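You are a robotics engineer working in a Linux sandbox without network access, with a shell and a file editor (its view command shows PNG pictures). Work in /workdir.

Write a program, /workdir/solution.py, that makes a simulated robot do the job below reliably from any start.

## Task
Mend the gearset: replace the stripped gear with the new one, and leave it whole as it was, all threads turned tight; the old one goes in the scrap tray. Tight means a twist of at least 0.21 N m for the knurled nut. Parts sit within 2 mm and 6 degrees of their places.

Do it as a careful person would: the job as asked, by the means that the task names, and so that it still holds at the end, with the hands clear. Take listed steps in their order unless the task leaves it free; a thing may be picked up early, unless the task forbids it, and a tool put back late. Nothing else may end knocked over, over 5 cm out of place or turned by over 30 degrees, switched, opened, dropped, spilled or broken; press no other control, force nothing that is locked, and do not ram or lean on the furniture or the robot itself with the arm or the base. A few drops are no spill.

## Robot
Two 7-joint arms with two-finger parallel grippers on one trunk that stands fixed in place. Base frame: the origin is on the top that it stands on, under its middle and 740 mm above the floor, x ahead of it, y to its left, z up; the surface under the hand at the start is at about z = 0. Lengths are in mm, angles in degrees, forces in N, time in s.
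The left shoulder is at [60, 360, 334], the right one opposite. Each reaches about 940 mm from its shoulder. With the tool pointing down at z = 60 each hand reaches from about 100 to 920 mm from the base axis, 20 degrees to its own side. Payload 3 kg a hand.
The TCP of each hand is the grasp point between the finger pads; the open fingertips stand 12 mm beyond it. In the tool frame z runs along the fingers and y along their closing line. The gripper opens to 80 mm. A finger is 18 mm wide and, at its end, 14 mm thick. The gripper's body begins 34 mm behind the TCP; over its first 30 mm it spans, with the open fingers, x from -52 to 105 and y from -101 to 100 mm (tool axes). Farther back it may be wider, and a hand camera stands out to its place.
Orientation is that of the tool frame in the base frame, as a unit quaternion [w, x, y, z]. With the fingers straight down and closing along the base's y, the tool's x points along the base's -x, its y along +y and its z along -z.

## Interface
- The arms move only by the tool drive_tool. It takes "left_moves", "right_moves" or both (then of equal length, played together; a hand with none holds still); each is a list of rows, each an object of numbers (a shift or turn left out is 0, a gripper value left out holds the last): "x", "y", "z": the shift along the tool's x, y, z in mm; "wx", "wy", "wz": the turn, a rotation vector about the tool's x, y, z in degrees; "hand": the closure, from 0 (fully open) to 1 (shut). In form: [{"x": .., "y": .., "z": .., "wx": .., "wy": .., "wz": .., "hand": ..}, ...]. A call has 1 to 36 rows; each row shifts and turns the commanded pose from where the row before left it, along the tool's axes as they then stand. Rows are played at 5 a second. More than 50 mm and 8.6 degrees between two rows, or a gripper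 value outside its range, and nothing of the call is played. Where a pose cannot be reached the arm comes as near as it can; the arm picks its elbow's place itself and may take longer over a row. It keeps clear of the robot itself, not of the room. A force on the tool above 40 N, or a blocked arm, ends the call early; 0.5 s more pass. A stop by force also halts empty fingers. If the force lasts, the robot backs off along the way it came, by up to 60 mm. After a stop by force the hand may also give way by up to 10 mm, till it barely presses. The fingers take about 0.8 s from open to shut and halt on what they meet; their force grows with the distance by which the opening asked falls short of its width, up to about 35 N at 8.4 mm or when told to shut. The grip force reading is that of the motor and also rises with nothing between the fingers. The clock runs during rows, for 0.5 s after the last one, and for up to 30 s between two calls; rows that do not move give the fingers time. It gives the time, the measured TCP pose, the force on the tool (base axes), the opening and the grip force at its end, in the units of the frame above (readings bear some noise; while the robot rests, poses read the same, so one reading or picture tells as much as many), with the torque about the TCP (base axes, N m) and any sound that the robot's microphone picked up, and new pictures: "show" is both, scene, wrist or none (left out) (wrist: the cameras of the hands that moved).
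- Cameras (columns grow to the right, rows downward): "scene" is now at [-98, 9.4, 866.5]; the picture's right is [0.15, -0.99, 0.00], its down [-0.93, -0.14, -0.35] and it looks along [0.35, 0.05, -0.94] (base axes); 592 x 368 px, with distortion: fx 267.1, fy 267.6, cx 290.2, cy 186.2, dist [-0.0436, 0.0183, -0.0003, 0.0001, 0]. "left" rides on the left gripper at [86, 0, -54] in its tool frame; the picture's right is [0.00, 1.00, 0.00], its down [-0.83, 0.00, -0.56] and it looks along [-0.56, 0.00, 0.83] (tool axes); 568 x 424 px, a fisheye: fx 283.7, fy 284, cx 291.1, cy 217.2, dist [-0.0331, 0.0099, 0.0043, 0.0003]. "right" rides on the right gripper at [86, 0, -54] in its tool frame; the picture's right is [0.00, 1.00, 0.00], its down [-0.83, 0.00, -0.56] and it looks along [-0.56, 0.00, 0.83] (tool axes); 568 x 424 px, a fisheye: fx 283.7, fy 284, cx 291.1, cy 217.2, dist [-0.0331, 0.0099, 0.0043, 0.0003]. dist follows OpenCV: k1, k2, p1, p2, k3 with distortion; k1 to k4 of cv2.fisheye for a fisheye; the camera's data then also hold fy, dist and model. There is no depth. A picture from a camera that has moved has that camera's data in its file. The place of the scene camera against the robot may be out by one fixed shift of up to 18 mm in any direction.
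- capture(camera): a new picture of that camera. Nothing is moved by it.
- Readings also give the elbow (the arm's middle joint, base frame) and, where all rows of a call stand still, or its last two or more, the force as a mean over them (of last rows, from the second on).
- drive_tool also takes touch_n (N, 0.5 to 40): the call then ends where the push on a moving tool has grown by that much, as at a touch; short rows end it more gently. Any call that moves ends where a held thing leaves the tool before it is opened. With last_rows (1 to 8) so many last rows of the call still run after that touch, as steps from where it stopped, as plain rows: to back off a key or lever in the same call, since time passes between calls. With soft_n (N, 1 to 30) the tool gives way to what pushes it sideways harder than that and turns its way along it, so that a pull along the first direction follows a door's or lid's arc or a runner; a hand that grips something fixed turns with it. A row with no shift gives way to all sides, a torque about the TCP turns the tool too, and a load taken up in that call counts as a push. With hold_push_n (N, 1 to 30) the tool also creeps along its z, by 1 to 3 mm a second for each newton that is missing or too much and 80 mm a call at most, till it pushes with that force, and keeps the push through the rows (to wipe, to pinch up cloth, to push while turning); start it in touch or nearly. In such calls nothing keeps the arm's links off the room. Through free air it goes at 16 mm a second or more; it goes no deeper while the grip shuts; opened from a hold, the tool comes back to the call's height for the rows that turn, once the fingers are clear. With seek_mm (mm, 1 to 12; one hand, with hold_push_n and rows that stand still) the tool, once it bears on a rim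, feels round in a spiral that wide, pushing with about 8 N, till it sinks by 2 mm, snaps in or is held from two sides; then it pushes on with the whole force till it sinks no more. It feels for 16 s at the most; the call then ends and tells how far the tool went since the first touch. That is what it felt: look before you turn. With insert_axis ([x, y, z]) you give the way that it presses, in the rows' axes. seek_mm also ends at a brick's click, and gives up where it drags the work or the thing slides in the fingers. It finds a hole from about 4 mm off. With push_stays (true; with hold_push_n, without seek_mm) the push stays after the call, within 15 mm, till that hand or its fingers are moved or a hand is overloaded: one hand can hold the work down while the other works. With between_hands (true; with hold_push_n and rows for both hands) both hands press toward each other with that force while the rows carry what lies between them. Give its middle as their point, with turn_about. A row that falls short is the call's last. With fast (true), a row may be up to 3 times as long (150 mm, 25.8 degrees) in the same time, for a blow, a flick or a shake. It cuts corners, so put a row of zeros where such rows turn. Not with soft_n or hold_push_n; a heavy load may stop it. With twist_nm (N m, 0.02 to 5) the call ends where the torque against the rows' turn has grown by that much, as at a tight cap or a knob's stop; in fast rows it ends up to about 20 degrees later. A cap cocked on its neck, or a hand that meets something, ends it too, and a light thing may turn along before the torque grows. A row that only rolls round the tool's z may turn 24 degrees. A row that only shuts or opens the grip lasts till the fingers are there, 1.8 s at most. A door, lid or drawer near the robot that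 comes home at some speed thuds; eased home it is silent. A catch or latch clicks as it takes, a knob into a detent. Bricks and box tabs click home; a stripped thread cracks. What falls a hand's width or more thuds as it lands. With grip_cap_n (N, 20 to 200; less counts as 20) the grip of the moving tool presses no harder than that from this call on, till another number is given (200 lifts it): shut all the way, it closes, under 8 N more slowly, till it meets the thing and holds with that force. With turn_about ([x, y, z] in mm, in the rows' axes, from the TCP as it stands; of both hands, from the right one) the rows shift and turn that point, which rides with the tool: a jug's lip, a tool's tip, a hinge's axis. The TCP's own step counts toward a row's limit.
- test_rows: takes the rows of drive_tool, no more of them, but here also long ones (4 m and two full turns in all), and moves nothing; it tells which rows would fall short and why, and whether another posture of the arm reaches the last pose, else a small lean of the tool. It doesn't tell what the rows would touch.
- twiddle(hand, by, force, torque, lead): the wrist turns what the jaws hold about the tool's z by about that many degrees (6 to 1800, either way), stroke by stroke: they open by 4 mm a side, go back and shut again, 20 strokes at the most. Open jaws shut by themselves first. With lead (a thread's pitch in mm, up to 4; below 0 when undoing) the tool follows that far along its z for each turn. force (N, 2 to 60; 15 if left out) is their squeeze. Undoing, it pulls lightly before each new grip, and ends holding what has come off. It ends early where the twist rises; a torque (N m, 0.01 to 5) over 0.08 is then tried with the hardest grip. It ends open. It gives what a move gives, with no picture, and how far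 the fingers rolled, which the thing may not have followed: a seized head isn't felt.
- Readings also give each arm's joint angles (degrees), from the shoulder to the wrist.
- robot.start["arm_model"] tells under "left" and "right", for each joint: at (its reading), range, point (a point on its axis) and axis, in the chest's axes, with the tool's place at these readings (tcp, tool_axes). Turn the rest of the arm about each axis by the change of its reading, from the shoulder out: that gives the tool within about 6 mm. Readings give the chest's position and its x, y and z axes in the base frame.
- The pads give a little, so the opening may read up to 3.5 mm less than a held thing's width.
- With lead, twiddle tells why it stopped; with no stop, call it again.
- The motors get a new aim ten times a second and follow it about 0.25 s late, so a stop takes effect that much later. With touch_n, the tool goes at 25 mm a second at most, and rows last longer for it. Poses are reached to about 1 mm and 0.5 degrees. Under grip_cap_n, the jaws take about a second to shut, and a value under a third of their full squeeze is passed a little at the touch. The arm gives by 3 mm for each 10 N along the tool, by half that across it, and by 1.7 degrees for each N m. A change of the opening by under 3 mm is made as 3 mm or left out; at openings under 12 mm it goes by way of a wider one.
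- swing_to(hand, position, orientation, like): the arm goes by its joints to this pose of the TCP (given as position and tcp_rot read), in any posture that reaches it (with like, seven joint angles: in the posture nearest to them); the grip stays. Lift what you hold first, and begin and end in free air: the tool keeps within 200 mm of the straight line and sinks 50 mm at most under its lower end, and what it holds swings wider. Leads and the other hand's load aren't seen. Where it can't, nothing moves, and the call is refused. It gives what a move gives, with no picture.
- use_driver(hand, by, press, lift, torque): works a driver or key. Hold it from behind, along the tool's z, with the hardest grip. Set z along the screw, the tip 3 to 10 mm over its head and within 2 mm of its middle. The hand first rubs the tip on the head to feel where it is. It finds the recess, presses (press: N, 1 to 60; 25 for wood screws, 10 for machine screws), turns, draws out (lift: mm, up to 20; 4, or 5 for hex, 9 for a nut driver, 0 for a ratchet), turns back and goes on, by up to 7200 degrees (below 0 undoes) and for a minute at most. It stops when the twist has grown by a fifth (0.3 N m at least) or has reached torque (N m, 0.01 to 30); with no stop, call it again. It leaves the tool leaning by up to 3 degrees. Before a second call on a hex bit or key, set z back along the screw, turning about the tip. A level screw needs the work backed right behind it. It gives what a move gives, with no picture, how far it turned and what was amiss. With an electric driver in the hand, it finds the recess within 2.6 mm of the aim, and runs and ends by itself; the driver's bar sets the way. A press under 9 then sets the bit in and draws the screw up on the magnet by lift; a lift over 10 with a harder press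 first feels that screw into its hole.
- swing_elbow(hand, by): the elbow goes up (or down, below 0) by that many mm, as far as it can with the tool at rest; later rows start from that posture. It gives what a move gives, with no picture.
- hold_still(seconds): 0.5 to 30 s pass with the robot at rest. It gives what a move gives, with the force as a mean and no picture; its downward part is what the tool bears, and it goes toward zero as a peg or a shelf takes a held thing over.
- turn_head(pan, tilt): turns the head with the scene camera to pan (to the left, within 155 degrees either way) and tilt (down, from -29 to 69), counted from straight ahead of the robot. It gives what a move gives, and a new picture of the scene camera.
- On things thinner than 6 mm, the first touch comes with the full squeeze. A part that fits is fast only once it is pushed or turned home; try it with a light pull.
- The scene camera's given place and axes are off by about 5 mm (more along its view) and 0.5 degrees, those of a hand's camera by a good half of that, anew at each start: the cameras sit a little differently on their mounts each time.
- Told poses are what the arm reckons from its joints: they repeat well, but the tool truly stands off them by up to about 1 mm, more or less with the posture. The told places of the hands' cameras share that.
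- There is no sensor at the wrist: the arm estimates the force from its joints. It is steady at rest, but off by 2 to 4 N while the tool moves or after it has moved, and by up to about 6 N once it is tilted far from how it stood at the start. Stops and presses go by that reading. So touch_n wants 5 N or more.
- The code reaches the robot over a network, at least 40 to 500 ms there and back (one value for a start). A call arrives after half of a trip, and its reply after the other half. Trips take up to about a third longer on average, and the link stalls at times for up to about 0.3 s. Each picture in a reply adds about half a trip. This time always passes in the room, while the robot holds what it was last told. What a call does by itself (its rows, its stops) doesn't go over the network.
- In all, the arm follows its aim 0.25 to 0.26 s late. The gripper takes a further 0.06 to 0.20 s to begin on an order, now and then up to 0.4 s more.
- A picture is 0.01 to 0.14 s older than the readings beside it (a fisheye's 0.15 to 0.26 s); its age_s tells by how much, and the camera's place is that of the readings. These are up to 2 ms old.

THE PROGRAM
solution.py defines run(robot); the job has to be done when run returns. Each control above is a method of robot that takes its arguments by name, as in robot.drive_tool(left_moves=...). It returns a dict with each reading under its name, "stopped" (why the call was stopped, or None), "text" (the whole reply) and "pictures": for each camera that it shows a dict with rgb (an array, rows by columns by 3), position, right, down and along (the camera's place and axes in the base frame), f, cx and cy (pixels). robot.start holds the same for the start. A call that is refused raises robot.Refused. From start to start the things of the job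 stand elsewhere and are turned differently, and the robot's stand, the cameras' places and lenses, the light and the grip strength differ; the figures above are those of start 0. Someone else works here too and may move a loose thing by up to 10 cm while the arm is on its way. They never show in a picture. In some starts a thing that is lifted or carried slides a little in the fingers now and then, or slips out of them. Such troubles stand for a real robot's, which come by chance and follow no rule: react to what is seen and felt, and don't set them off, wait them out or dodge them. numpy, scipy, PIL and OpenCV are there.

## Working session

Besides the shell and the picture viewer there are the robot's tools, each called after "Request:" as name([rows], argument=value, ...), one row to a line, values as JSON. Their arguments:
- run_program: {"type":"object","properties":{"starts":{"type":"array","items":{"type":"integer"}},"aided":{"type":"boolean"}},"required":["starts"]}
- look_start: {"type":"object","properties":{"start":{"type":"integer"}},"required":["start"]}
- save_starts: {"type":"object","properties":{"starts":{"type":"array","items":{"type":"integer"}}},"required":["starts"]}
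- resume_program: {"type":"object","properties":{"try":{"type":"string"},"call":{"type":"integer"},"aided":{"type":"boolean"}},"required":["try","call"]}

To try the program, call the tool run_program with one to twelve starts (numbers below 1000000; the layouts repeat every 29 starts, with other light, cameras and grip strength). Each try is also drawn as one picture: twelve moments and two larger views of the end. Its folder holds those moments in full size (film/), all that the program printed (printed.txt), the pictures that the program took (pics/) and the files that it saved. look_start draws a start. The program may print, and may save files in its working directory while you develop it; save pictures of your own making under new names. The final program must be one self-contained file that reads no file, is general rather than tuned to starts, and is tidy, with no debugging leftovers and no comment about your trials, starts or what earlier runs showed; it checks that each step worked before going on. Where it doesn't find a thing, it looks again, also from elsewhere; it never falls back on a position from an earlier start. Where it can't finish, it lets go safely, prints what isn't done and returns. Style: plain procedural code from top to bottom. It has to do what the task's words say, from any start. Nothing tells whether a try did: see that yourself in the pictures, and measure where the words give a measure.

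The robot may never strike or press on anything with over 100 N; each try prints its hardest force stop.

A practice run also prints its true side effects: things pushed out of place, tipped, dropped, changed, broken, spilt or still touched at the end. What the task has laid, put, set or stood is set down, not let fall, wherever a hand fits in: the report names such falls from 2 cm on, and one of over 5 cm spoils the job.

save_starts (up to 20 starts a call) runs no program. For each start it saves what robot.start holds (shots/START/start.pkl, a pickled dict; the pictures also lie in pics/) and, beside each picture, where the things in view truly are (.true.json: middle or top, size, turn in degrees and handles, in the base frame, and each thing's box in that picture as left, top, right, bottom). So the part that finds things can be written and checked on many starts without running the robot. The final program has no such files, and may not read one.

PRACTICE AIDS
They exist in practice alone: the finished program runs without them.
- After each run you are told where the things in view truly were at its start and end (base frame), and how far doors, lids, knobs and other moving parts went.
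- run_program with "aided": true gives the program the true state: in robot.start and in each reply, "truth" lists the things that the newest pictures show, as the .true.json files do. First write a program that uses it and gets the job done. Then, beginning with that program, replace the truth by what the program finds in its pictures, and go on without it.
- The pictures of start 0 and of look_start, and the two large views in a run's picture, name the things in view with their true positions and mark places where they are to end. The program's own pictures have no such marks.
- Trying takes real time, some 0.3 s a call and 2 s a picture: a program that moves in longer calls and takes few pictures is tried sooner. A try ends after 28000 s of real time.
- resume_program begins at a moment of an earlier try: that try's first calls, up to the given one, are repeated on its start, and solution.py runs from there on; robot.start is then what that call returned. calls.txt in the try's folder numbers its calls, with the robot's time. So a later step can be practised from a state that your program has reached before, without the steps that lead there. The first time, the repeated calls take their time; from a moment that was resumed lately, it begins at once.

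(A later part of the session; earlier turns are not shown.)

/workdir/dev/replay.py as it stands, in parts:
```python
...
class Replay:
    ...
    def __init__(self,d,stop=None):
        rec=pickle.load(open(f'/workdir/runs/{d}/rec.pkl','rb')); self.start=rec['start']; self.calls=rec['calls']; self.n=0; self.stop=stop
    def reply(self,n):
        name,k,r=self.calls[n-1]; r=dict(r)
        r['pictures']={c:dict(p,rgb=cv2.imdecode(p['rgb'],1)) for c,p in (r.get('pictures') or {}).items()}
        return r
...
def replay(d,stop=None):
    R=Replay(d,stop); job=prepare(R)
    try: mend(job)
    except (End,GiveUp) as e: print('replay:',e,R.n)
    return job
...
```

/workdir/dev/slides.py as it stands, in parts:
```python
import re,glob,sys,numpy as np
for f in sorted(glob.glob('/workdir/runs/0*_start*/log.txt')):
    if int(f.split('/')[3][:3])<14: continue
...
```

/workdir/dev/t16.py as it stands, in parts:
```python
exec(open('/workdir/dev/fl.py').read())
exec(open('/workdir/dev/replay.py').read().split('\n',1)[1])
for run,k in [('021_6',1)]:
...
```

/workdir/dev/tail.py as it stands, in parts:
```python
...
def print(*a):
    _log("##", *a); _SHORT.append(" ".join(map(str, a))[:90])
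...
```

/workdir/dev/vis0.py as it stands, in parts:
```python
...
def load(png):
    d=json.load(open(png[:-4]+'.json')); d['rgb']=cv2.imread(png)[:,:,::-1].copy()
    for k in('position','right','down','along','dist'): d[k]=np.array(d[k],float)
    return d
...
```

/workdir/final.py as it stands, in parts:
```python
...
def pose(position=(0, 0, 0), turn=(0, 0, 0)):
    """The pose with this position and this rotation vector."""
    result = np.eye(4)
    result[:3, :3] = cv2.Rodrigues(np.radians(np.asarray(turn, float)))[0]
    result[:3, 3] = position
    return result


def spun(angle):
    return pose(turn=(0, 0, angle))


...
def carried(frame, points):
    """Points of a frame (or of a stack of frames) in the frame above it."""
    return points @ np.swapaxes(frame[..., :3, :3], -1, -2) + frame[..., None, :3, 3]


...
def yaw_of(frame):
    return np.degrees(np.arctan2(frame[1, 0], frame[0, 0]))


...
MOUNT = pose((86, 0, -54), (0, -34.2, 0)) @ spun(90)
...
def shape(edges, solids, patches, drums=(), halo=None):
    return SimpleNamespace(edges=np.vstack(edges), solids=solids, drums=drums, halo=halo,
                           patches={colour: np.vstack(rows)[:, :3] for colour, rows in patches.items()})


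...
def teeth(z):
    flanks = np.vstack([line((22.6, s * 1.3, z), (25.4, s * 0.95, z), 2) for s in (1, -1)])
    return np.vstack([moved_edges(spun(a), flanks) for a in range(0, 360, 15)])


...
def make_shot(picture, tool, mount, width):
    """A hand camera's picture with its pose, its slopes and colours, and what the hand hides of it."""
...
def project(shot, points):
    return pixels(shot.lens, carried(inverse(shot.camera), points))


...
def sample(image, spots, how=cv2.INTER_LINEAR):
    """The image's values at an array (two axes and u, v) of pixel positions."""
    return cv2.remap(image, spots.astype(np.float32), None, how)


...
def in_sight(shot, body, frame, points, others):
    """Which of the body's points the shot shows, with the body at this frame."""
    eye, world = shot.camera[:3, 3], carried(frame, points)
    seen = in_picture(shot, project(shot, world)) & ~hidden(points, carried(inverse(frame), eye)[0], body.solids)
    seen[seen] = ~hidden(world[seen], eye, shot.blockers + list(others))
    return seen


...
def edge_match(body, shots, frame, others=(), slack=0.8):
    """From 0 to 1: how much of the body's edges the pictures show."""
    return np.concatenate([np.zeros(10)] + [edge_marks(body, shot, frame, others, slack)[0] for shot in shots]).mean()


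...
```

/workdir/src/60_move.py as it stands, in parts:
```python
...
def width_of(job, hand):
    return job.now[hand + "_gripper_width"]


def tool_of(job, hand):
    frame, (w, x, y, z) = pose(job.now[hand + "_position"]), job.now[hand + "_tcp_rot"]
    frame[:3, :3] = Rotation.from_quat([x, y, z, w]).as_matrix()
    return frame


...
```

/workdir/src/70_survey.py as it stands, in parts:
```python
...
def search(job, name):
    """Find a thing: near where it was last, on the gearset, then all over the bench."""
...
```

```bash
cd /workdir && cat src/20_shapes.py src/30_fit.py
```

```text
# ---------------------------------------------------------------- shapes
# A shape has edges (rows of point and tangent), drums whose outline depends on the view,
# convex solids that hide things (rows of planes), patches (points of a known colour) and
# a halo (a colour that is not to be seen round it).

def ring(radius, z, count, x=0.0, y=0.0):
    angle = (np.arange(count) + 0.5) * 2 * np.pi / count
    cos, sin = np.cos(angle), np.sin(angle)
    return np.column_stack([x + radius * cos, y + radius * sin, z + 0 * cos, -sin, cos, 0 * cos])


def line(start, end, count):
    start, run = np.array(start, float), np.subtract(end, start)
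    along = (np.arange(count)[:, None] + 0.5) / count
    return np.hstack([start + along * run, np.tile(run / np.linalg.norm(run), (count, 1))])


def outline(half_x, half_y, z, count, short=0):
    """The sides of a rectangle, each stopping short of the corners."""
    x, y = half_x - short, half_y - short
    return np.vstack([line((-x, s * half_y, z), (x, s * half_y, z), count) for s in (1, -1)]
                     + [line((s * half_x, -y, z), (s * half_x, y, z), count) for s in (1, -1)])


def drum(radius, low, high, x=0.0, y=0.0):
    normals = ring(1, 0, 16)[:, :3]
    sides = np.column_stack([normals, normals @ (x, y, 0) + 0.98 * radius - 0.2])
    return np.vstack([sides, (0, 0, 1, high - 0.3), (0, 0, -1, -low - 0.3)])


def block(low, high):
    return np.vstack([np.column_stack([np.eye(3), np.subtract(high, 0.3)]),
                      np.column_stack([-np.eye(3), -np.add(low, 0.3)])])


def moved_edges(frame, edges):
    return np.hstack([carried(frame, edges[:, :3]), edges[:, 3:] @ frame[:3, :3].T])


def moved_solid(frame, solid):
    normals = solid[:, :3] @ frame[:3, :3].T
    return np.column_stack([normals, solid[:, 3] + normals @ frame[:3, 3]])


def shape(edges, solids, patches, drums=(), halo=None):
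    return SimpleNamespace(edges=np.vstack(edges), solids=solids, drums=drums, halo=halo,
                           patches={colour: np.vstack(rows)[:, :3] for colour, rows in patches.items()})


def sleeve_shape():
    edges = [ring(r, z, n) for z in (0, 15.6) for r, n in ((10.2, 48), (6.2, 16))]
    faces = [ring(8.2, z, 16) for z in (0, 15.6)] + [ring(10.2, 7.8, 24)]
    return shape(edges, [drum(10.2, 0, 15.6)], {"red": faces}, [(10.2, 0, 15.6)], "red")


def nut_shape():
    edges = [ring(16.5, z, 48) for z in (2.6, 12.4)] + [ring(6.2, z, 24) for z in (0, 12.5)] + [ring(10, 0, 24)]
    faces = [ring(12, z, 16) for z in (2.6, 12.5)] + [ring(16.5, 7.5, 24)]
    return shape(edges, [drum(16.5, 2.6, 12.5), drum(10, 0, 4)], {"black": faces}, [(16.4, 2.6, 12.4)], "black")


def teeth(z):
    flanks = np.vstack([line((22.6, s * 1.3, z), (25.4, s * 0.95, z), 2) for s in (1, -1)])
    return np.vstack([moved_edges(spun(a), flanks) for a in range(0, 360, 15)])


def gear_shape(name, toothed):
    edges = [ring(r, z, 24) for z in (-0.2, 14.2) for r in (9.2 if name == NEW else 10.7, 6.4)]
    edges += [teeth(z) if toothed else ring(22.5, z, 48) for z in (0, 14)]
    faces = [ring(r, z, 16) for z in (0, 14) for r in (14, 19)]
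    if name == NEW:
        return shape(edges, [drum(25.5 if toothed else 22, 0, 14)], {"white": faces}, halo="white")
    return shape(edges, [drum(22, 0, 14)], {"wood": faces, "grey": [ring(8, z, 16) for z in (0, 14)]}, halo="grey")


def retainer_shape():
    arm = np.vstack([ring(8.5, 2.7, 24, 36), ring(4.8, 2.7, 12, 36), ring(8.5, 0, 24, 36)]
                    + [line((14, s * 5.9, z), (29, s * 5.9, z), 7) for s in (1, -1) for z in (0, 2.7)])
    arm = arm[(arm[:, 0] > 29.5) | (np.abs(arm[:, 1]) > 5.8)]
    face = np.vstack([part for z in (0, 2.7) for part in (line((15, 0, z), (29, 0, z), 5), ring(6.7, z, 6, 36))])
    turns = [spun(a) for a in (60, 180, 300)]
    edges = [moved_edges(t, arm) for t in turns] + [ring(13.6, 15, 40), ring(7.0, 15, 20), ring(7.0, 0, 20)]
    solids = [moved_solid(t, s) for t in turns for s in (block((0, -5.9, 0), (30, 5.9, 2.7)), drum(8.5, 0, 2.7, 36))]
    faces = [moved_edges(t, face) for t in turns] + [ring(10.3, z, 12) for z in (0, 15)] + [ring(13.6, 9, 12)]
    return shape(edges, solids + [drum(13.6, 0, 15)], {"brass": faces}, [(13.6, 3, 15)], "brass")


def motor_shape():
    """What stays of the gearset: plate, motor, carrier, shaft and pins."""
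    edges = [outline(59.7, 79.7, 5, 24), ring(59.5, 54, 64), ring(47.5, 63, 32), ring(5, 125.9, 24)]
    edges += [ring(5.7, 7.8, 12, x, y) for x in (47.5, -47.5) for y in (67.5, -67.5)]
    edges += [ring(3.8, 85.2, 16, x, y) for x, y in PINS]
    solids = [block((-59.7, -79.7, 0), (59.7, 79.7, 5)), drum(59.5, 12, 54), drum(47.5, 50, 63),
              drum(13, 60, 79), drum(6, 70, 121), drum(5, 70, 125.9)] + [drum(4, 60, 85.2, x, y) for x, y in PINS]
    patches = {"grey": [outline(54, 74, 5, 12)], "wood": [outline(66, 86, 0, 12)]}
    return shape(edges, solids, patches, [(6, 84, 120)])


def tray_shape():
    walls = [block((-65, y, 0), (65, y + 3, 28)) for y in (-50, 47)]
    walls += [block((x, -50, 0), (x + 3, 50, 28)) for x in (-65, 62)]
    patches = {"red": [outline(58, 43, 26, 8), outline(30, 20, 4, 3)], "wood": [outline(73, 58, 0, 8)]}
    return shape([outline(65, 50, 28, 16, 8), outline(64, 49, 0, 16, 8)], walls, patches)


def hand_solids(width):
    """The fingers and the gripper's body in the tool frame."""
    gap = width / 2
    finger = [block((-11, gap - 1, -8), (11, gap + 16, 14)), block((-13, gap + 5, -40), (13, gap + 29, -4))]
    return finger + [moved_solid(spun(180), s) for s in finger] + [block((-26, -105, -110), (26, 105, -32))]


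SHAPES = {NUT: nut_shape(), SLEEVE: sleeve_shape(), RETAINER: retainer_shape(),
          OLD: gear_shape(OLD, False), NEW: gear_shape(NEW, True), MOTOR: motor_shape(), TRAY: tray_shape()}
ROUGH = {**SHAPES, NEW: gear_shape(NEW, False)}  # for poses that are hardly known: teeth would mislead the fit


def combined(placed):
    """One shape out of several (shape, frame) pairs; the frames only turn about z."""
    patches, drums = {}, []
    for body, frame in placed:
        drums += [(radius, low + frame[2, 3], high + frame[2, 3]) for radius, low, high in body.drums]
        for colour, points in body.patches.items():
            patches.setdefault(colour, []).append(carried(frame, points))
    return shape([moved_edges(frame, body.edges) for body, frame in placed],
                 [moved_solid(frame, solid) for body, frame in placed for solid in body.solids], patches, drums)


# ---------------------------------------------------------------- pictures

def make_shot(picture, tool, mount, width):
    """A hand camera's picture with its pose, its slopes and colours, and what the hand hides of it."""
    smooth = cv2.GaussianBlur(picture["rgb"].astype(np.float32), (0, 0), 0.7)
    shot = SimpleNamespace(lens=picture, tool=tool, camera=tool @ mount, smooth=smooth,
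                           slopes=[cv2.Sobel(smooth, cv2.CV_32F, dx, 1 - dx, ksize=1) / 2 for dx in (1, 0)],
                           blockers=[moved_solid(tool, solid) for solid in hand_solids(width)])
    v, u = np.mgrid[2:smooth.shape[0]:4, 2:smooth.shape[1]:4]
    u, v = (u - picture["cx"]) / picture["f"], (v - picture["cy"]) / picture["fy"]
    angle = np.hypot(u, v) * (1 + 0.025 * (u * u + v * v))
    rays = np.dstack([u * np.sinc(angle / np.pi), v * np.sinc(angle / np.pi), np.cos(angle)])
    behind = hidden(carried(shot.camera, 300 * rays.reshape(-1, 3)), shot.camera[:3, 3], shot.blockers)
    shot.hand_mask = cv2.resize(behind.reshape(u.shape).astype(np.float32), smooth.shape[1::-1])
    shot.colours = {colour: share * (1 - shot.hand_mask) for colour, share in colour_maps(shot).items()}
    return shot


def ramp(values, zero, one):
    return np.clip((values - zero) / (one - zero), 0, 1)


def colour_maps(shot):
    """For each colour a picture from 0 to 1. Colours are measured against the bench's wood."""
    logs = np.log(shot.smooth + 2)
    tones = np.dstack([logs[..., 0] - logs[..., 1], logs[..., 2] - logs[..., 1], logs[..., 1]])
    spots = project(shot, np.mgrid[60:500:10, -450:450:10, 0:1].reshape(3, -1).T)
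    bench = sample(tones, spots[None])[0][in_picture(shot, spots)]
    for some in (bench, tones[::4, ::4].reshape(-1, 3), np.tile((0.29, -0.38, 4.3), (99, 1))):
        wood = some[(np.abs(some[:, 0] - 0.3) < 0.17) & (np.abs(some[:, 1] + 0.42) < 0.25) & (some[:, 2] > 3.3)]
        if len(wood) > 50:
            break
    red, blue, light = np.moveaxis((tones - np.median(wood, 0)).astype(np.float32), 2, 0)
    green = -red - 0.42 * blue
    maps = {"wood": ramp(np.abs(green), 0.14, 0.08) * ramp(blue, 0.23, 0.15) * ramp(light, -1.4, -1.0),
            "brass": ramp(green, 0.07, 0.13) * ramp(blue, 0.2, 0.05),
            "red": ramp(red, 0.15, 0.35),
            "grey": ramp(blue, 0.12, 0.24) * ramp(red, 0, -0.12)}
    maps["white"] = maps["grey"] * ramp(light, -0.3, 0.1)
    maps["black"] = np.maximum(maps["grey"], ramp(light, -0.8, -1.2)) * ramp(light, 0.1, -0.4) * (1 - maps["red"])
    return maps


def pixels(lens, points):
    """Project points, given in the camera's frame, through its fisheye lens."""
    x, y, z = np.moveaxis(points, -1, 0)
    off = np.hypot(x, y) + 1e-9
    angle = np.arctan2(off, z)
    scale = angle * np.polyval([*lens["dist"][::-1], 1], angle ** 2) / off
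    return np.stack([lens["f"] * x * scale + lens["cx"], lens["fy"] * y * scale + lens["cy"]], -1)


def project(shot, points):
    return pixels(shot.lens, carried(inverse(shot.camera), points))


def in_picture(shot, spots):
    height, width = shot.smooth.shape[:2]
    u, v = spots[..., 0], spots[..., 1]
    inside = (u > 4) & (u < width - 5) & (v > 4) & (v < height - 5)
    return inside & (np.hypot(u - shot.lens["cx"], v - shot.lens["cy"]) < 1.02 * shot.lens["f"])


def sample(image, spots, how=cv2.INTER_LINEAR):
    """The image's values at an array (two axes and u, v) of pixel positions."""
    return cv2.remap(image, spots.astype(np.float32), None, how)


def hidden(points, eye, solids):
    """Which points the eye cannot see for the solids."""
    result = np.zeros(len(points), bool)
    for solid in solids:
        rate = (eye - points) @ solid[:, :3].T
        crossing = (solid[:, 3] - points @ solid[:, :3].T) / np.where(np.abs(rate) < 1e-9, 1e-9, rate)
        result |= np.where(rate < 0, crossing, 0).max(1).clip(0) < np.where(rate < 0, 1, crossing).min(1).clip(None, 1)
    return result


def in_sight(shot, body, frame, points, others):
    """Which of the body's points the shot shows, with the body at this frame."""
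    eye, world = shot.camera[:3, 3], carried(frame, points)
    seen = in_picture(shot, project(shot, world)) & ~hidden(points, carried(inverse(frame), eye)[0], body.solids)
    seen[seen] = ~hidden(world[seen], eye, shot.blockers + list(others))
    return seen


def edges_in_sight(shot, body, frame, others):
    eye = carried(inverse(frame), shot.camera[:3, 3])[0]
    edges = [body.edges]
    for radius, low, high in body.drums:
        aside = np.arccos(min(1, radius / max(np.hypot(eye[0], eye[1]), 1e-6)))
        for angle in np.arctan2(eye[1], eye[0]) + np.array([aside, -aside]):
            x, y = radius * np.cos(angle), radius * np.sin(angle)
            edges.append(line((x, y, low), (x, y, high), int((high - low) / 2)))
    edges = np.vstack(edges)
    return edges[in_sight(shot, body, frame, edges[:, :3], others)]


def find_edges(shot, edges, reach):
    """For edges in the camera's frame: the nearest clear edges of the picture, their normals and strengths."""
    spots = pixels(shot.lens, edges[:, :3])
    normals = (pixels(shot.lens, edges[:, :3] + 0.1 * edges[:, 3:]) - spots)[:, ::-1] * (1, -1)
    normals /= np.linalg.norm(normals, axis=1, keepdims=True) + 1e-9
    steps = np.arange(-reach - 0.5, reach + 0.6, 0.5)
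    probes = spots[:, None] + steps[:, None] * normals[:, None]
    du, dv = (sample(slope, probes, cv2.INTER_CUBIC) for slope in shot.slopes)
    nu, nv = normals[:, None, :1], normals[:, None, 1:]
    across, along = np.linalg.norm(du * nu + dv * nv, axis=2), np.linalg.norm(du * nv - dv * nu, axis=2)
    before, here, after = across[:, :-2], across[:, 1:-1], across[:, 2:]
    strength = np.where((here > before) & (here >= after), np.maximum(here - 0.7 * along[:, 1:-1], 0), 0)
    best = np.arange(len(edges)), (strength * np.exp(-1.4 * (steps[1:-1] / reach) ** 2)).argmax(1)
    peak = 0.25 * (before - after)[best] / np.minimum((before - 2 * here + after)[best], -1e-6)
    offset = steps[1:-1][best[1]] + peak.clip(-0.5, 0.5)
    return spots + offset[:, None] * normals, normals, np.minimum(strength[best] / 8, 1)


def fit(body, shots, place, spread, reaches, others=()):
    """The numbers x with which place(x, shot), the body's pose, lays its edges onto those of the pictures.

    x is expected to be 0, give or take `spread`; edges are sought within each of `reaches` pixels in turn.
    """
    spread = np.array(spread, float)
    x = np.zeros(len(spread))
    for reach in reaches:
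        errors, slopes, weights = [], [], []
        for shot in shots:
            edges = edges_in_sight(shot, body, place(x, shot), others)
            if len(edges) < 8:
                continue
            frames = inverse(shot.camera) @ [place(x + step, shot) for step in [0 * x, *np.diag(spread / 100)]]
            found, normals, strength = find_edges(shot, moved_edges(frames[0], edges), reach)
            misses = ((pixels(shot.lens, carried(frames, edges[:, :3])) - found) * normals).sum(2)
            errors.append(misses[0])
            slopes.append(100 * (misses[1:] - misses[0]).T)
            weights.append(strength)
        if not errors:
            break
        errors, slopes, weights = np.concatenate(errors), np.vstack(slopes), np.concatenate(weights)
        step = 0 * x
        for _ in range(6):
            trust = weights / (1 + ((errors + slopes @ step) / (0.3 * reach)) ** 2)
            step = -np.linalg.solve(slopes.T @ (slopes * trust[:, None]) + np.eye(len(x)),
                                    slopes.T @ (trust * errors) + x / spread)
        x = x + step * spread
    return x


def fit_pose(body, shots, frame, spread, reaches, others=()):
    """Refine a pose; `spread` is for the shifts along and the turns about the base axes."""
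    return nudged(frame, fit(body, shots, lambda x, shot: nudged(frame, x), spread, reaches, others))


def edge_marks(body, shot, frame, others, slack):
    """For the body's edges in sight: how well the picture shows them within `slack` pixels, and their normals."""
    edges = edges_in_sight(shot, body, frame, others)
    if not len(edges):
        return np.zeros(0), np.zeros((0, 2))
    edges = moved_edges(inverse(shot.camera) @ frame, edges)
    found, normals, strength = find_edges(shot, edges, 2 * slack)
    miss = np.linalg.norm(found - pixels(shot.lens, edges[:, :3]), axis=1)
    return strength * np.exp(-0.5 * (miss / slack) ** 2), normals


def edge_match(body, shots, frame, others=(), slack=0.8):
    """From 0 to 1: how much of the body's edges the pictures show."""
    return np.concatenate([np.zeros(10)] + [edge_marks(body, shot, frame, others, slack)[0] for shot in shots]).mean()


def colour_match(body, shots, frame, others=()):
    """From 0 to 1: how well the body's patches have their colours in the pictures."""
    shares = []
    for colour, points in body.patches.items():
        marks = [np.zeros(1)]
        for shot in shots:
            seen = points[in_sight(shot, body, frame, points, others)]
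            if len(seen):
                marks.append(sample(shot.colours[colour], project(shot, carried(frame, seen))[None])[0])
        shares.append(np.concatenate(marks).mean())
    return np.mean(shares)
```

```bash
cd /workdir && cat src/40_find.py
```

```text
# ---------------------------------------------------------------- finding things

def middle(name, frame):
    return carried(frame, np.array([0, 0, PARTS[name]["height"] / 2]))[0]


def turned_over(name):
    return pose((0, 0, PARTS[name]["height"]), (180, 0, 0))


def slant_of(frame):
    """How far a part is from lying flat, on either face."""
    return min(tilt_of(frame), 180 - tilt_of(frame))


def laid_flat(name, frame, floor):
    """The pose that a part takes when it settles on a floor at this height."""
    flat = pose((*middle(name, frame)[:2], floor), (0, 0, yaw_of(frame)))
    return flat @ turned_over(name) if name in SIDED and frame[2, 2] < 0 else flat


def extent_of(body):
    return np.hypot(body.edges[:, 0], body.edges[:, 1]).max()


def colour_layer(shots, colour, places):
    """The share of a colour at a grid of places, as a mean over the pictures that show them."""
    total, views = 0, 0.1
    for shot in shots:
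        spots = project(shot, places)
        inside = in_picture(shot, spots)
        total = total + inside * sample(shot.colours[colour], spots)
        views = views + inside * (1 - sample(shot.hand_mask, spots))
    return (total / views).astype(np.float32)


def openness(room, places):
    """How likely a part is to lie at these places: 1 on the bare bench, less near low things, 0 on tall ones."""
    heights = heights_at(room, places)
    return np.select([(places[..., 0] < -60) | (heights >= 70), heights > 0], [0, 0.7], 1)


def colour_search(body, shots, attitudes, centre, radius, step, room=None):
    """Poses near `centre`, a point on the support, at which the body's colours suit the pictures; the best first.

    With a map of the room, open places come first.
    """
    extent = extent_of(body)
    rim, size = int((1.3 * extent + 30) / step), 2 * int(radius / step) + 1
    across = (np.arange(size + 2 * rim) - size // 2 - rim) * step
    places = np.dstack(np.meshgrid(centre[0] + across, centre[1] + across, centre[2:], indexing="ij"))
    allowed = 1 if room is None else openness(room, places[rim:rim + size, rim:rim + size])
    layers, found = {}, []
    for attitude in attitudes:
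        groups = [(colour, carried(attitude, points), False) for colour, points in body.patches.items()]
        if body.halo:
            groups.append((body.halo, ring(1.3 * extent + 3, 4, 16)[:, :3], True))
        score = allowed
        for colour, points, absent in groups:
            share = 0
            for i, j, level in np.round(points / (step, step, 5)).astype(int) + (rim, rim, 0):
                if (colour, level) not in layers:
                    layers[colour, level] = colour_layer(shots, colour, places + (0, 0, 5 * level))
                share = share + layers[colour, level][i:i + size, j:j + size] / len(points)
            score = score * (0.25 + (1 - share if absent else share))
        tops = np.argwhere((score > 0) & (score == ndimage.maximum_filter(score, int(extent / step) + 2)))
        for i, j in tops[np.argsort(-score[tuple(tops.T)])[:12]]:
            found.append((score[i, j], pose(places[i + rim, j + rim]) @ attitude))
    return [frame for _, frame in sorted(found, key=lambda entry: -entry[0])]


def by_place(frames, places, each):
    """Of ranked poses, the first few at each of the first few distinct places."""
    groups = []
    for frame in frames:
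        near = [group for group in groups if apart(group[0], frame) < 35]
        if near:
            near[0].append(frame)
        elif len(groups) < places:
            groups.append([frame])
    return [frame for group in groups for frame in group[:each]]


def match_of(body, shots, frame, others=(), slack=0.8):
    return edge_match(body, shots, frame, others, slack) * colour_match(body, shots, frame, others)


def strict_match(body, shots, frame, others):
    """Like match_of, but each picture counts alike, and only by the direction in which it shows the fewest edges."""
    total = 0
    for shot in shots:
        marks, normals = edge_marks(body, shot, frame, others, 0.8)
        weakest = 2 * np.linalg.eigvalsh(normals.T * marks @ normals)[0] / (len(marks) + 10)
        total += weakest * colour_match(body, [shot], frame, others)
    return total / len(shots)


def best_fit(body, shots, guesses, spread, others=(), judge=match_of):
    """Fit each guess by its edges; gives the best match and its pose."""
    frames = [fit_pose(body, shots, guess, spread, (6, 4, 3, 2, 1.5), others) for guess in guesses]
    matches = [judge(body, shots, frame, others) for frame in frames]
    return (max(matches), frames[np.argmax(matches)]) if frames else (0.0, None)


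def seat_of(job, name):
    """Where the part belongs in the gearset."""
    x, y = PINS[job.pin] if name in (OLD, NEW) else (0, 0)
    return job.poses[MOTOR] @ pose((x, y, PARTS[name]["seat"]))


def is_seated(job, name):
    if name not in job.poses or tilt_of(job.poses[name]) > 5:
        return False
    offset = (inverse(seat_of(job, name)) @ job.poses[name])[:3, 3]
    return np.hypot(offset[0], offset[1]) < 2 and abs(offset[2]) < 1.8


def gearset_shape(job, without=None):
    """The motor with its two sound gears and the parts that are in their seats."""
    placed = [(SHAPES[MOTOR], pose())]
    placed += [(SHAPES[NEW], pose((*pin, 65), (0, 0, job.phase))) for k, pin in enumerate(PINS) if k != job.pin]
    placed += [(SHAPES[name], inverse(job.poses[MOTOR]) @ seat_of(job, name))
               for name in PARTS if name != without and is_seated(job, name)]
    return combined(placed)


def solids_of(job, without=None):
    """The solids of the gearset and the tray in the base frame."""
    solids = [moved_solid(job.poses[MOTOR], solid) for solid in gearset_shape(job, without).solids]
    if TRAY in job.poses and without != TRAY:
        solids += [moved_solid(job.poses[TRAY], solid) for solid in SHAPES[TRAY].solids]
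    return solids


def move_gearset(job, frame):
    """Take a new pose for the gearset, and the seated parts along with it."""
    for name in [name for name in PARTS if is_seated(job, name)]:
        job.poses[name] = frame @ inverse(job.poses[MOTOR]) @ job.poses[name]
    job.poses[MOTOR] = frame


def sight_gearset(job, shots, centre, radius):
    """The match and pose of the gearset, sought anywhere near `centre`."""
    body = gearset_shape(job)
    guesses = colour_search(body, shots, [spun(yaw) for yaw in range(0, 360, 6)], centre, radius, 4)
    return best_fit(body, shots, by_place(guesses, 1, 2), (5, 5, 4, 0.2, 0.2, 4))


def worn_pin(job, shots):
    """The number of the pin whose gear is not white."""
    return int(np.argmin([colour_match(SHAPES[NEW], shots, job.poses[MOTOR] @ pose((*pin, 65))) for pin in PINS]))


def sight_tray(job, shots, centre, radius, others=()):
    guesses = colour_search(SHAPES[TRAY], shots, [spun(yaw) for yaw in range(0, 180, 6)], centre, radius, 4)
    return best_fit(SHAPES[TRAY], shots, by_place(guesses, 2, 2), (5, 5, 1, 0.1, 0.1, 4),
                    solids_of(job, TRAY) + list(others))


def attitudes(name, tilts):
    """The ways in which a part may lie at these tilts, as poses over the origin of its support."""
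    found = []
    for tilt in tilts:
        for heading in range(0, 360, 30) if tilt % 180 else (0,):
            for spin in range(0, 120, 10) if name == RETAINER else (0,):
                frame = spun(heading) @ pose(turn=(tilt, 0, 0)) @ spun(spin)
                depth = carried(frame, SHAPES[name].edges[:, :3])[:, 2].min()
                found.append(pose(-np.array([*middle(name, frame)[:2], depth])) @ frame)
    return found


def fit_part(name, shots, guesses, spread, others):
    """Like best_fit, with a second pass for the turn about the part's own axis."""
    match, frame = best_fit(SHAPES[name], shots, guesses, spread, others)
    if frame is None or not PARTS[name]["turn"]:
        return match, frame
    return best_fit(SHAPES[name], shots, [frame @ spun(a) for a in (-5, 0, 5)], np.divide(spread, 2), others)


def sight_flat(job, name, shots, frame, radius):
    """The match and pose of a part that lies flat near this pose, on the same face and floor."""
    floor = middle(name, frame) - (0, 0, PARTS[name]["height"] / 2)
    guesses = colour_search(SHAPES[name], shots, attitudes(name, [0 if frame[2, 2] > 0 else 180]), floor, radius, 2)
    return fit_part(name, shots, [frame] + by_place(guesses, 2, 2), (4, 4, 0.5, 0.2, 0.2, 6), solids_of(job, name))


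def sight_on_peg(job, name, shots):
    """The match and pose of a part that is on its shaft or pin, at whatever height and turn."""
    part, body, seat, others = PARTS[name], SHAPES[name], seat_of(job, name), solids_of(job, name)
    guesses = [seat @ pose((0, 0, up)) @ turn for turn in attitudes(name, (0, 180) if name in SIDED else (0,))
               for up in np.arange(0, min(part["peg"] - part["seat"], 18), 2)]
    guesses.sort(key=lambda guess: -match_of(body, shots, guess, others, 1.5))
    return fit_part(name, shots, guesses[:3], (0.2, 0.2, 1.5, 0.7, 0.7, 4), others)


def sight_fallen(job, name, shots, centre, radius):
    """The match and pose of a part that may lie in any way near `centre`, on the bench or on top of something."""
    body, others, motor = SHAPES[name], solids_of(job, name), job.poses[MOTOR][:3, 3]
    tilts = np.array((0, 20, 40) if name == RETAINER else (0, 20, 40, 65, 90))
    tilts = sorted({*tilts, *(180 - tilts)}) if name in SIDED else tilts
    floor = centre * (1, 1, 0)
    areas = [(floor, radius, [tilt]) for tilt in tilts]
    areas += [(floor + (0, 0, level), radius, (0, 180) if name in SIDED else (0,)) for level in (14, 28)]
    frames = []
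    if np.linalg.norm((centre - motor)[:2]) < radius:
        areas += [(motor + (0, 0, level), 66, tilts) for level in (63, 80)]
        frames.append(sight_on_peg(job, name, shots)[1])
    for support, reach, some in areas:
        guesses = colour_search(body, shots, attitudes(name, some), support, reach, 3, job.room)[:200]
        guesses = by_place([guess for guess in guesses if is_possible(job, name, guess)], 3, 3)
        if guesses:
            frame = best_fit(ROUGH[name], shots, guesses, (5, 5, 5, 12, 12, 12), others, strict_match)[1]
            frames.append(fit_part(name, shots, [frame], (2, 2, 2, 3, 3, 6), others)[1])
    sightings = [(strict_match(body, shots, frame, others) - 0.03, frame)
                 for frame in frames if is_possible(job, name, frame)]
    match, frame = max(sightings, key=lambda entry: entry[0], default=(0.0, None))
    if frame is not None and slant_of(frame) < 12 and middle(name, frame)[2] < 12:
        for side in [frame, frame @ turned_over(name)] if name in SIDED else [frame]:
            flat = sight_flat(job, name, shots, laid_flat(name, side, 0), 10)[1]
            sightings.append((strict_match(body, shots, flat, others), flat))
    return max(sightings, key=lambda entry: entry[0], default=(0.0, None))


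def is_possible(job, name, frame):
    """Whether a part can be there: not inside the gearset, in another part's place or in something tall."""
    centre = middle(name, frame)
    others = [middle(other, job.poses[other]) for other in PARTS if other != name and other in job.poses]
    others += list(carried(job.poses[MOTOR], np.array([(*pin, 72) for k, pin in enumerate(PINS) if k != job.pin])))
    x, y, z = middle(name, inverse(job.poses[MOTOR]) @ frame)
    return (np.linalg.norm(others - centre, axis=1).min() > 7 and (np.hypot(x, y) > 55 or z > 60)
            and z > 0 and openness(job.room, centre) > 0)
```

```bash
cd /workdir && cat dev/off.py | head -30; cat > dev/t20.py <<'E'
# tooth phase of the held gear, against the truth
exec(open('/workdir/dev/replay.py').read())
import re,glob,os
cases=[]
for d in sorted(glob.glob('/workdir/runs/0*')):
    if int(os.path.basename(d)[:3])<16 or not os.path.exists(d+'/rec.pkl'): continue
    L=open(d+'/log.txt').read().split('\n'); mounts={}; R=None; last=None
    for i,l in enumerate(L):
        m=re.match(r'\s+> calibrate (\w+) (\[.*?\]) (\[.*?\])',l)
        if m: mounts[m[1]]=MOUNT@pose(eval(m[2]),eval(m[3]))
        m=re.match(r'(\d+) drive (\w).*show',l)
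        if m: last=int(m[1]),{'l':'left','r':'right'}[m[2]]
        m=re.match(r'\s+> measure_hold new gear m=(\S+) .* world (\[.*?\]) yaw (\S+) tilt (\S+) true (.*)',l)
        if m and float(m[4])<5 and len(mounts)==2:
            R=R or Replay(os.path.basename(d)); r=R.reply(last[0]); h=last[1]
            t=eval(m[5])
            nxt=[x for x in L[i:i+8] if "'touch_n': 8" in x]
            z=eval(re.search(r'p=(\[.*?\])',nxt[0])[1])[2] if nxt else 0
            cases.append((os.path.basename(d),last[0],r['pictures'][h],tool_of(SimpleNamespace(now=r),h),mounts[h],r[h+'_gripper_width'],pose(eval(m[2]),(0,0,float(m[3]))),t[1] if t else None,float(m[1]),z))
pickle.dump(cases,open('/workdir/dev/held_new.pkl','wb')); print(len(cases))
E
python dev/t20.py; cat > dev/t21.py <<'E'
exec(open('/workdir/dev/replay.py').read())
cases=pickle.load(open('/workdir/dev/held_new.pkl','rb'))
w=lambda a:(a+7.5)%15-7.5
flanks=shape([teeth(14)],[],{})
for d,n,pic,tool,mount,width,frame,true,m,z in cases:
    shot=make_shot(pic,tool,mount,width); phases=np.arange(-7.5,7.5,0.5)
    marks=np.array([edge_match(flanks,[shot],frame@spun(p)) for p in phases])
    c=np.sum(marks*np.exp(2j*np.pi*phases/15)); e1=np.angle(c,deg=True)/24
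    a=np.arange(0,360,1.5); out=[]
    for rad in (23.5,24.5):
        pts=np.column_stack([rad*np.cos(np.radians(a)),rad*np.sin(np.radians(a)),14+0*a]); seen=in_sight(shot,flanks,frame,pts,())
        v=sample(np.log(shot.smooth.mean(2)+2),project(shot,carried(frame,pts))[None])[0]; v=v-ndimage.uniform_filter1d(v,10,mode='wrap')
        c2=np.sum((v*np.exp(2j*np.pi*a/15))[seen])/seen.sum(); out.append(f'{np.angle(c2,deg=True)/24:5.1f} ({abs(c2):.3f})')
    print(d[:3]+d[9:],f'm={m:.2f} z={z:.0f} true', '  ?  ' if true is None else f'{w(true-yaw_of(frame)):5.1f}',f'edge {e1:5.1f} ({abs(c)/30:.3f}) best {phases[marks.argmax()]:4.1f}',*out)
E
python dev/t21.py
```

```text
import pickle,glob,sys,json,time
for f in sorted(glob.glob('/workdir/src/[1-8]*.py')): exec(compile(open(f).read(),f,'exec'))
np.set_printoptions(suppress=True,precision=2,linewidth=160)
def tool_pq(p,q):
    T=np.eye(4); T[:3,:3]=Rotation.from_quat([*q[1:],q[0]]).as_matrix(); T[:3,3]=p; return T
def cam_of(pic):
    T=np.eye(4); R=np.stack([pic['right'],pic['down'],pic['along']],1); u,_,v=np.linalg.svd(R); T[:3,:3]=u@v; T[:3,3]=pic['position']; return T
def old_shot(s,mount=MOUNT,w=80):
    sh=make_shot(s['pic'],tool_pq(*s['pose']),mount,w); sh.hand=s['h']; return sh
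def draw(shot,items,scale=2,others=(),box=None):
    im=cv2.resize((255*(shot.lens['rgb']/255.)**.7).astype(np.uint8)[:,:,::-1],None,fx=scale,fy=scale,interpolation=cv2.INTER_CUBIC)
    for k,(body,T) in enumerate(items):
        e=edges_in_sight(shot,body,T,others)
        for u in project(shot,carried(T,e[:,:3])): cv2.circle(im,(int(((u[0]+.5)*scale-.5)*16),int(((u[1]+.5)*scale-.5)*16)),12,[(0,255,0),(255,0,255),(255,255,0)][k%3],-1,cv2.LINE_AA,4)
    if box: im=im[int(box[1]*scale):int(box[3]*scale),int(box[0]*scale):int(box[2]*scale)]
    return im
def sheet(ims,cols,out='/workdir/dev/a.png'):
    H=max(i.shape[0] for i in ims);W=max(i.shape[1] for i in ims); S=np.zeros((H*((len(ims)+cols-1)//cols),W*cols,3),np.uint8)
    for k,i in enumerate(ims): S[k//cols*H:k//cols*H+i.shape[0],k%cols*W:k%cols*W+i.shape[1]]=i if i.ndim==3 else i[...,None]
    cv2.imwrite(out,S)
61
0160 m=0.49 z=97 true  -0.1 edge   0.7 (0.026) best  0.0   0.5 (0.072)   0.5 (0.056)
01611 m=0.37 z=81 true   0.8 edge   0.3 (0.031) best  2.5   0.5 (0.097)   0.9 (0.077)
0162 m=0.45 z=100 true  -1.4 edge  -0.7 (0.043) best  0.0  -0.6 (0.200)  -0.4 (0.138)
0164 m=0.57 z=99 true   0.1 edge  -0.5 (0.030) best  0.0   0.1 (0.117)   0.2 (0.118)
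0165 m=0.36 z=78 true   0.1 edge   0.2 (0.045) best  0.0   0.7 (0.195)   0.6 (0.151)
0168 m=0.40 z=80 true   0.5 edge  -0.3 (0.043) best -0.5  -0.4 (0.066)  -0.5 (0.045)
0169 m=0.36 z=78 true   0.6 edge   0.5 (0.047) best  0.0   0.3 (0.233)   0.4 (0.167)
0171 m=0.24 z=81 true   0.6 edge  -0.1 (0.044) best  0.5   0.4 (0.189)   0.4 (0.113)
01710 m=0.30 z=93 true  -7.4 edge   6.6 (0.023) best  6.5   6.4 (0.122)   6.5 (0.093)
01714 m=0.36 z=97 true  -0.4 edge  -0.8 (0.035) best -1.0  -0.5 (0.192)  -0.4 (0.172)
01715 m=0.45 z=97 true   0.2 edge   0.1 (0.024) best  0.0   0.3 (0.073)   0.6 (0.075)
01716 m=0.37 z=98 true   0.4 edge   0.6 (0.043) best  0.5   0.2 (0.174)   0.3 (0.154)
01717 m=0.41 z=99 true  -0.7 edge  -0.8 (0.045) best  0.0   0.0 (0.182)  -0.1 (0.151)
01718 m=0.12 z=80 true   0.1 edge  -0.1 (0.036) best  1.5   0.2 (0.072)  -0.1 (0.043)
01720 m=0.10 z=97 true  -7.4 edge   7.5 (0.028) best  6.0   7.2 (0.068)   6.5 (0.020)
01720 m=0.33 z=99 true   0.2 edge   0.6 (0.024) best  0.5  -0.4 (0.119)   0.0 (0.081)
01721 m=0.55 z=97 true  -0.6 edge  -0.8 (0.045) best -0.5  -1.0 (0.220)  -0.7 (0.170)
0176 m=0.11 z=80 true  -0.1 edge   0.3 (0.035) best  1.0   0.1 (0.146)   0.0 (0.069)
01912 m=0.35 z=98 true  -0.5 edge  -0.6 (0.043) best  0.0  -0.9 (0.131)  -1.0 (0.077)
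01922 m=0.22 z=96 true  -0.2 edge   0.2 (0.037) best -1.5  -0.1 (0.188)  -0.2 (0.148)
01923 m=0.46 z=80 true   1.3 edge   0.4 (0.029) best  0.0   1.1 (0.063)   1.6 (0.051)
01924 m=0.45 z=80 true   1.1 edge   0.6 (0.028) best -0.5   0.5 (0.079)   1.1 (0.096)
01925 m=0.29 z=79 true  -1.2 edge  -0.8 (0.022) best  0.5  -1.3 (0.076)  -1.2 (0.066)
01926 m=0.50 z=98 true  -0.1 edge  -0.3 (0.050) best  0.5   0.4 (0.216)   0.5 (0.163)
01927 m=0.14 z=90 true  -5.2 edge  -5.3 (0.027) best -3.5  -4.6 (0.162)  -4.6 (0.051)
01928 m=0.53 z=98 true  -1.2 edge  -0.6 (0.049) best -0.5  -0.7 (0.228)  -0.6 (0.188)
01935 m=0.45 z=78 true  -1.0 edge  -0.9 (0.037) best  0.0  -1.0 (0.210)  -0.8 (0.155)
01944 m=0.48 z=78 true  -0.8 edge  -0.5 (0.041) best  0.0  -0.3 (0.208)  -0.1 (0.163)
01950 m=0.46 z=85 true   0.3 edge   0.9 (0.042) best  0.0   0.6 (0.196)   0.4 (0.109)
02013 m=0.41 z=99 true  -0.7 edge  -0.2 (0.049) best  0.0  -0.2 (0.181)  -0.1 (0.150)
02041 m=0.51 z=81 true  -0.8 edge  -1.1 (0.028) best -0.5  -1.0 (0.111)  -1.4 (0.113)
02058 m=0.37 z=80 true  -0.9 edge  -0.9 (0.034) best  0.0  -0.9 (0.066)  -1.1 (0.061)
02059 m=0.10 z=79 true   0.5 edge   0.2 (0.026) best -3.5  -0.0 (0.105)   0.1 (0.068)
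02060 m=0.28 z=98 true  -0.3 edge  -0.1 (0.056) best  0.0  -0.3 (0.225)  -0.2 (0.221)
02061 m=0.29 z=90 true  -6.9 edge   7.2 (0.033) best -6.5   7.1 (0.170)   7.4 (0.132)
02062 m=0.61 z=99 true   0.0 edge  -1.0 (0.051) best -0.5  -0.4 (0.200)  -0.3 (0.172)
02063 m=0.36 z=97 true   0.9 edge   0.5 (0.034) best -0.5   0.8 (0.119)   0.7 (0.080)
02064 m=0.22 z=97 true  -1.1 edge  -0.4 (0.034) best -0.5  -0.8 (0.151)  -0.6 (0.131)
02065 m=0.46 z=80 true   0.8 edge   0.9 (0.033) best -0.5   0.1 (0.088)   1.2 (0.078)
02066 m=0.44 z=80 true   1.0 edge   1.4 (0.036) best  1.5   0.3 (0.085)   0.8 (0.072)
0210 m=0.44 z=78 true  -0.2 edge  -0.3 (0.040) best  0.5   0.4 (0.222)   0.2 (0.147)
0211 m=0.18 z=78 true  -0.2 edge  -0.0 (0.034) best -1.5  -0.1 (0.132)  -0.0 (0.088)
0213 m=0.26 z=81 true   0.1 edge  -0.2 (0.019) best -4.0  -0.3 (0.039)   0.0 (0.040)
0215 m=0.38 z=81 true   0.1 edge   0.1 (0.032) best  0.0   0.2 (0.088)  -0.2 (0.073)
0218 m=0.37 z=80 true   0.0 edge  -0.4 (0.035) best  0.0  -0.2 (0.065)  -0.3 (0.046)
0219 m=0.29 z=77 true   0.0 edge  -0.6 (0.036) best  0.5  -0.6 (0.190)  -0.1 (0.126)
022100 m=0.34 z=77 true   ?   edge   0.1 (0.046) best  1.0   0.1 (0.171)   0.5 (0.122)
022101 m=0.49 z=83 true   ?   edge   1.0 (0.032) best  0.0   3.0 (0.055)   3.1 (0.027)
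022102 m=0.27 z=99 true   ?   edge   6.5 (0.017) best  5.0   6.7 (0.067)   6.6 (0.051)
022102 m=0.39 z=78 true   ?   edge  -0.3 (0.044) best  0.0   0.0 (0.204)   0.1 (0.155)
022103 m=0.48 z=78 true   ?   edge  -0.4 (0.046) best  0.0  -0.5 (0.215)  -0.2 (0.187)
022104 m=0.19 z=96 true   ?   edge  -0.1 (0.040) best -1.5  -0.3 (0.141)   0.0 (0.075)
022105 m=0.30 z=104 true   ?   edge  -0.3 (0.039) best -1.0   0.5 (0.084)   0.6 (0.061)
022106 m=0.17 z=92 true   ?   edge  -6.7 (0.034) best -7.5  -6.4 (0.137)  -6.0 (0.106)
022106 m=0.24 z=81 true   ?   edge   0.2 (0.028) best  1.5   0.4 (0.094)   0.4 (0.064)
022108 m=0.41 z=81 true   ?   edge  -0.1 (0.028) best -1.0   0.2 (0.070)  -0.5 (0.059)
022108 m=0.46 z=88 true   ?   edge   0.1 (0.041) best  2.0   0.7 (0.123)   0.7 (0.091)
022109 m=0.36 z=78 true   ?   edge   0.5 (0.038) best -0.5   0.4 (0.188)   0.4 (0.132)
022110 m=0.30 z=80 true   ?   edge   0.2 (0.037) best  0.0   0.0 (0.073)   0.5 (0.051)
022111 m=0.37 z=92 true   ?   edge  -5.7 (0.024) best -6.5  -6.0 (0.059)  -5.3 (0.059)
022111 m=0.38 z=81 true   ?   edge  -1.5 (0.028) best -4.5  -0.4 (0.069)   0.3 (0.074)
```

```bash
cd /workdir && f(){ sed -n "$2p" runs/$1/log.txt | sed -E 's/ j=\[[^]]*\]//; s/stopped in row ([0-9]+) \([a-z]+ hand\): the force on the tool changed.*/TOUCH r\1/; s/, /,/g; s/\.0\b//g; s/.insert_axis.: \[[^]]*\]//' | cut -c1-230; echo; }; grep -n "above 40\|40 N\|reached 40\|force on the tool reached" runs/022_start102/log.txt | cut -c1-60; f 022_start102 254,266;  n=$(grep -n "measure_hold new" runs/022_start102/log.txt | tail -1 | cut -d: -f1); f 022_start102 $n,$((n+9))
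```

```text
262:228 drive l t=421 p=[207.3, 60.0, 80.7] w=51.2 F=[3.0, 0
263:229 drive l t=422 p=[207.4, 59.9, 80.5] w=51.2 F=[3.0, -
264:230 drive l t=424 p=[207.5, 60.0, 80.5] w=51.2 F=[2.0, 3
323:287 drive r t=525 p=[207.7, 60.1, 76.7] w=68.6 F=[-0.0, 
223 drive l t=408 p=[207.9,59.7,155] w=50.8 F=[3,2,-0] {'show': 'wrist'} 
   > measure_hold new gear m=0.27 [0,0.3,13.2] axis [-0.1,-0.1] world [207.8,60,141.8] yaw -29 tilt 0.2 true None
   > register [244.2,60.3,-0.9] yaw 0.1 tilt 0.1 m=0.63
   > tooth_phase 0
224 drive l t=409 p=[207.9,59.7,154.9] w=50.8 F=[3,2,0]  
225 drive l t=412 p=[208.6,60,104.7] w=50.8 F=[1,0,1] {'touch_n': 10} 
226 drive l t=413 p=[208.3,59.7,98.8] w=50.8 F=[1,1,1] {'touch_n': 8} TOUCH r6
227 drive l t=419 p=[207.3,59.9,80.5] w=51.2 F=[5,2,3] {'hold_push_n': 10,'seek_mm': 3,} stopped in row 3 (left hand): the force on the tool passed its limit at 56 N (the readings are from after the stop); the commanded pose is no
228 drive l t=421 p=[207.3,60,80.7] w=51.2 F=[3,0,-2] {'hold_push_n': 10} stopped in row 6 (left hand): the force on the tool passed its limit at 40 N (the readings are from after the stop); the commanded pose is now the measured 
229 drive l t=422 p=[207.4,59.9,80.5] w=51.2 F=[3,-2,-4] {'hold_push_n': 10,'seek_mm': 3,} stopped in row 3 (left hand): the force on the tool passed its limit at 40 N (the readings are from after the stop); the commanded pose is 
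230 drive l t=424 p=[207.5,60,80.5] w=51.2 F=[2,3,5] {'hold_push_n': 10} stopped in row 7 (left hand): the force on the tool passed its limit at 40 N (the readings are from after the stop); the commanded pose is now the measured o
231 drive l t=426 p=[208.6,60.8,154.5] w=51.2 F=[-0,1,-1]  
   > rank left 14400->750 cost 73 at [440,290,13]

   > measure_hold new gear m=0.39 [0.3,-0.1,13] axis [-0,-0] world [208.6,61,140.8] yaw 30.6 tilt 0.1 true None
   > register [243.9,60.3,-0.4] yaw -0 tilt 0 m=0.66
   > tooth_phase -0
284 drive r t=518 p=[207.3,60.4,154.8] w=50.5 F=[1,-1,-2]  
285 drive r t=520 p=[207.7,60,104.8] w=50.5 F=[-0,-1,-1] {'touch_n': 10} 
286 drive r t=524 p=[207.9,59.9,77.7] w=50.5 F=[1,-1,2] {'touch_n': 8} 
287 drive r t=525 p=[207.7,60.1,76.7] w=68.6 F=[-0,-2,1]  stopped in row 1 (right hand): the force on the tool passed its limit at 40 N (the readings are from after the stop); the commanded pose is now the measured one
288 drive r t=527 p=[207.4,59.3,154.9] w=68.6 F=[1,-1,-1]  
289 drive r t=528 p=[207.5,59.4,154.5] w=68.6 F=[1,-1,-1] {'show': 'wrist'} 
   > register [243.9,60,-0.3] yaw -0.2 tilt 0 m=0.69
```

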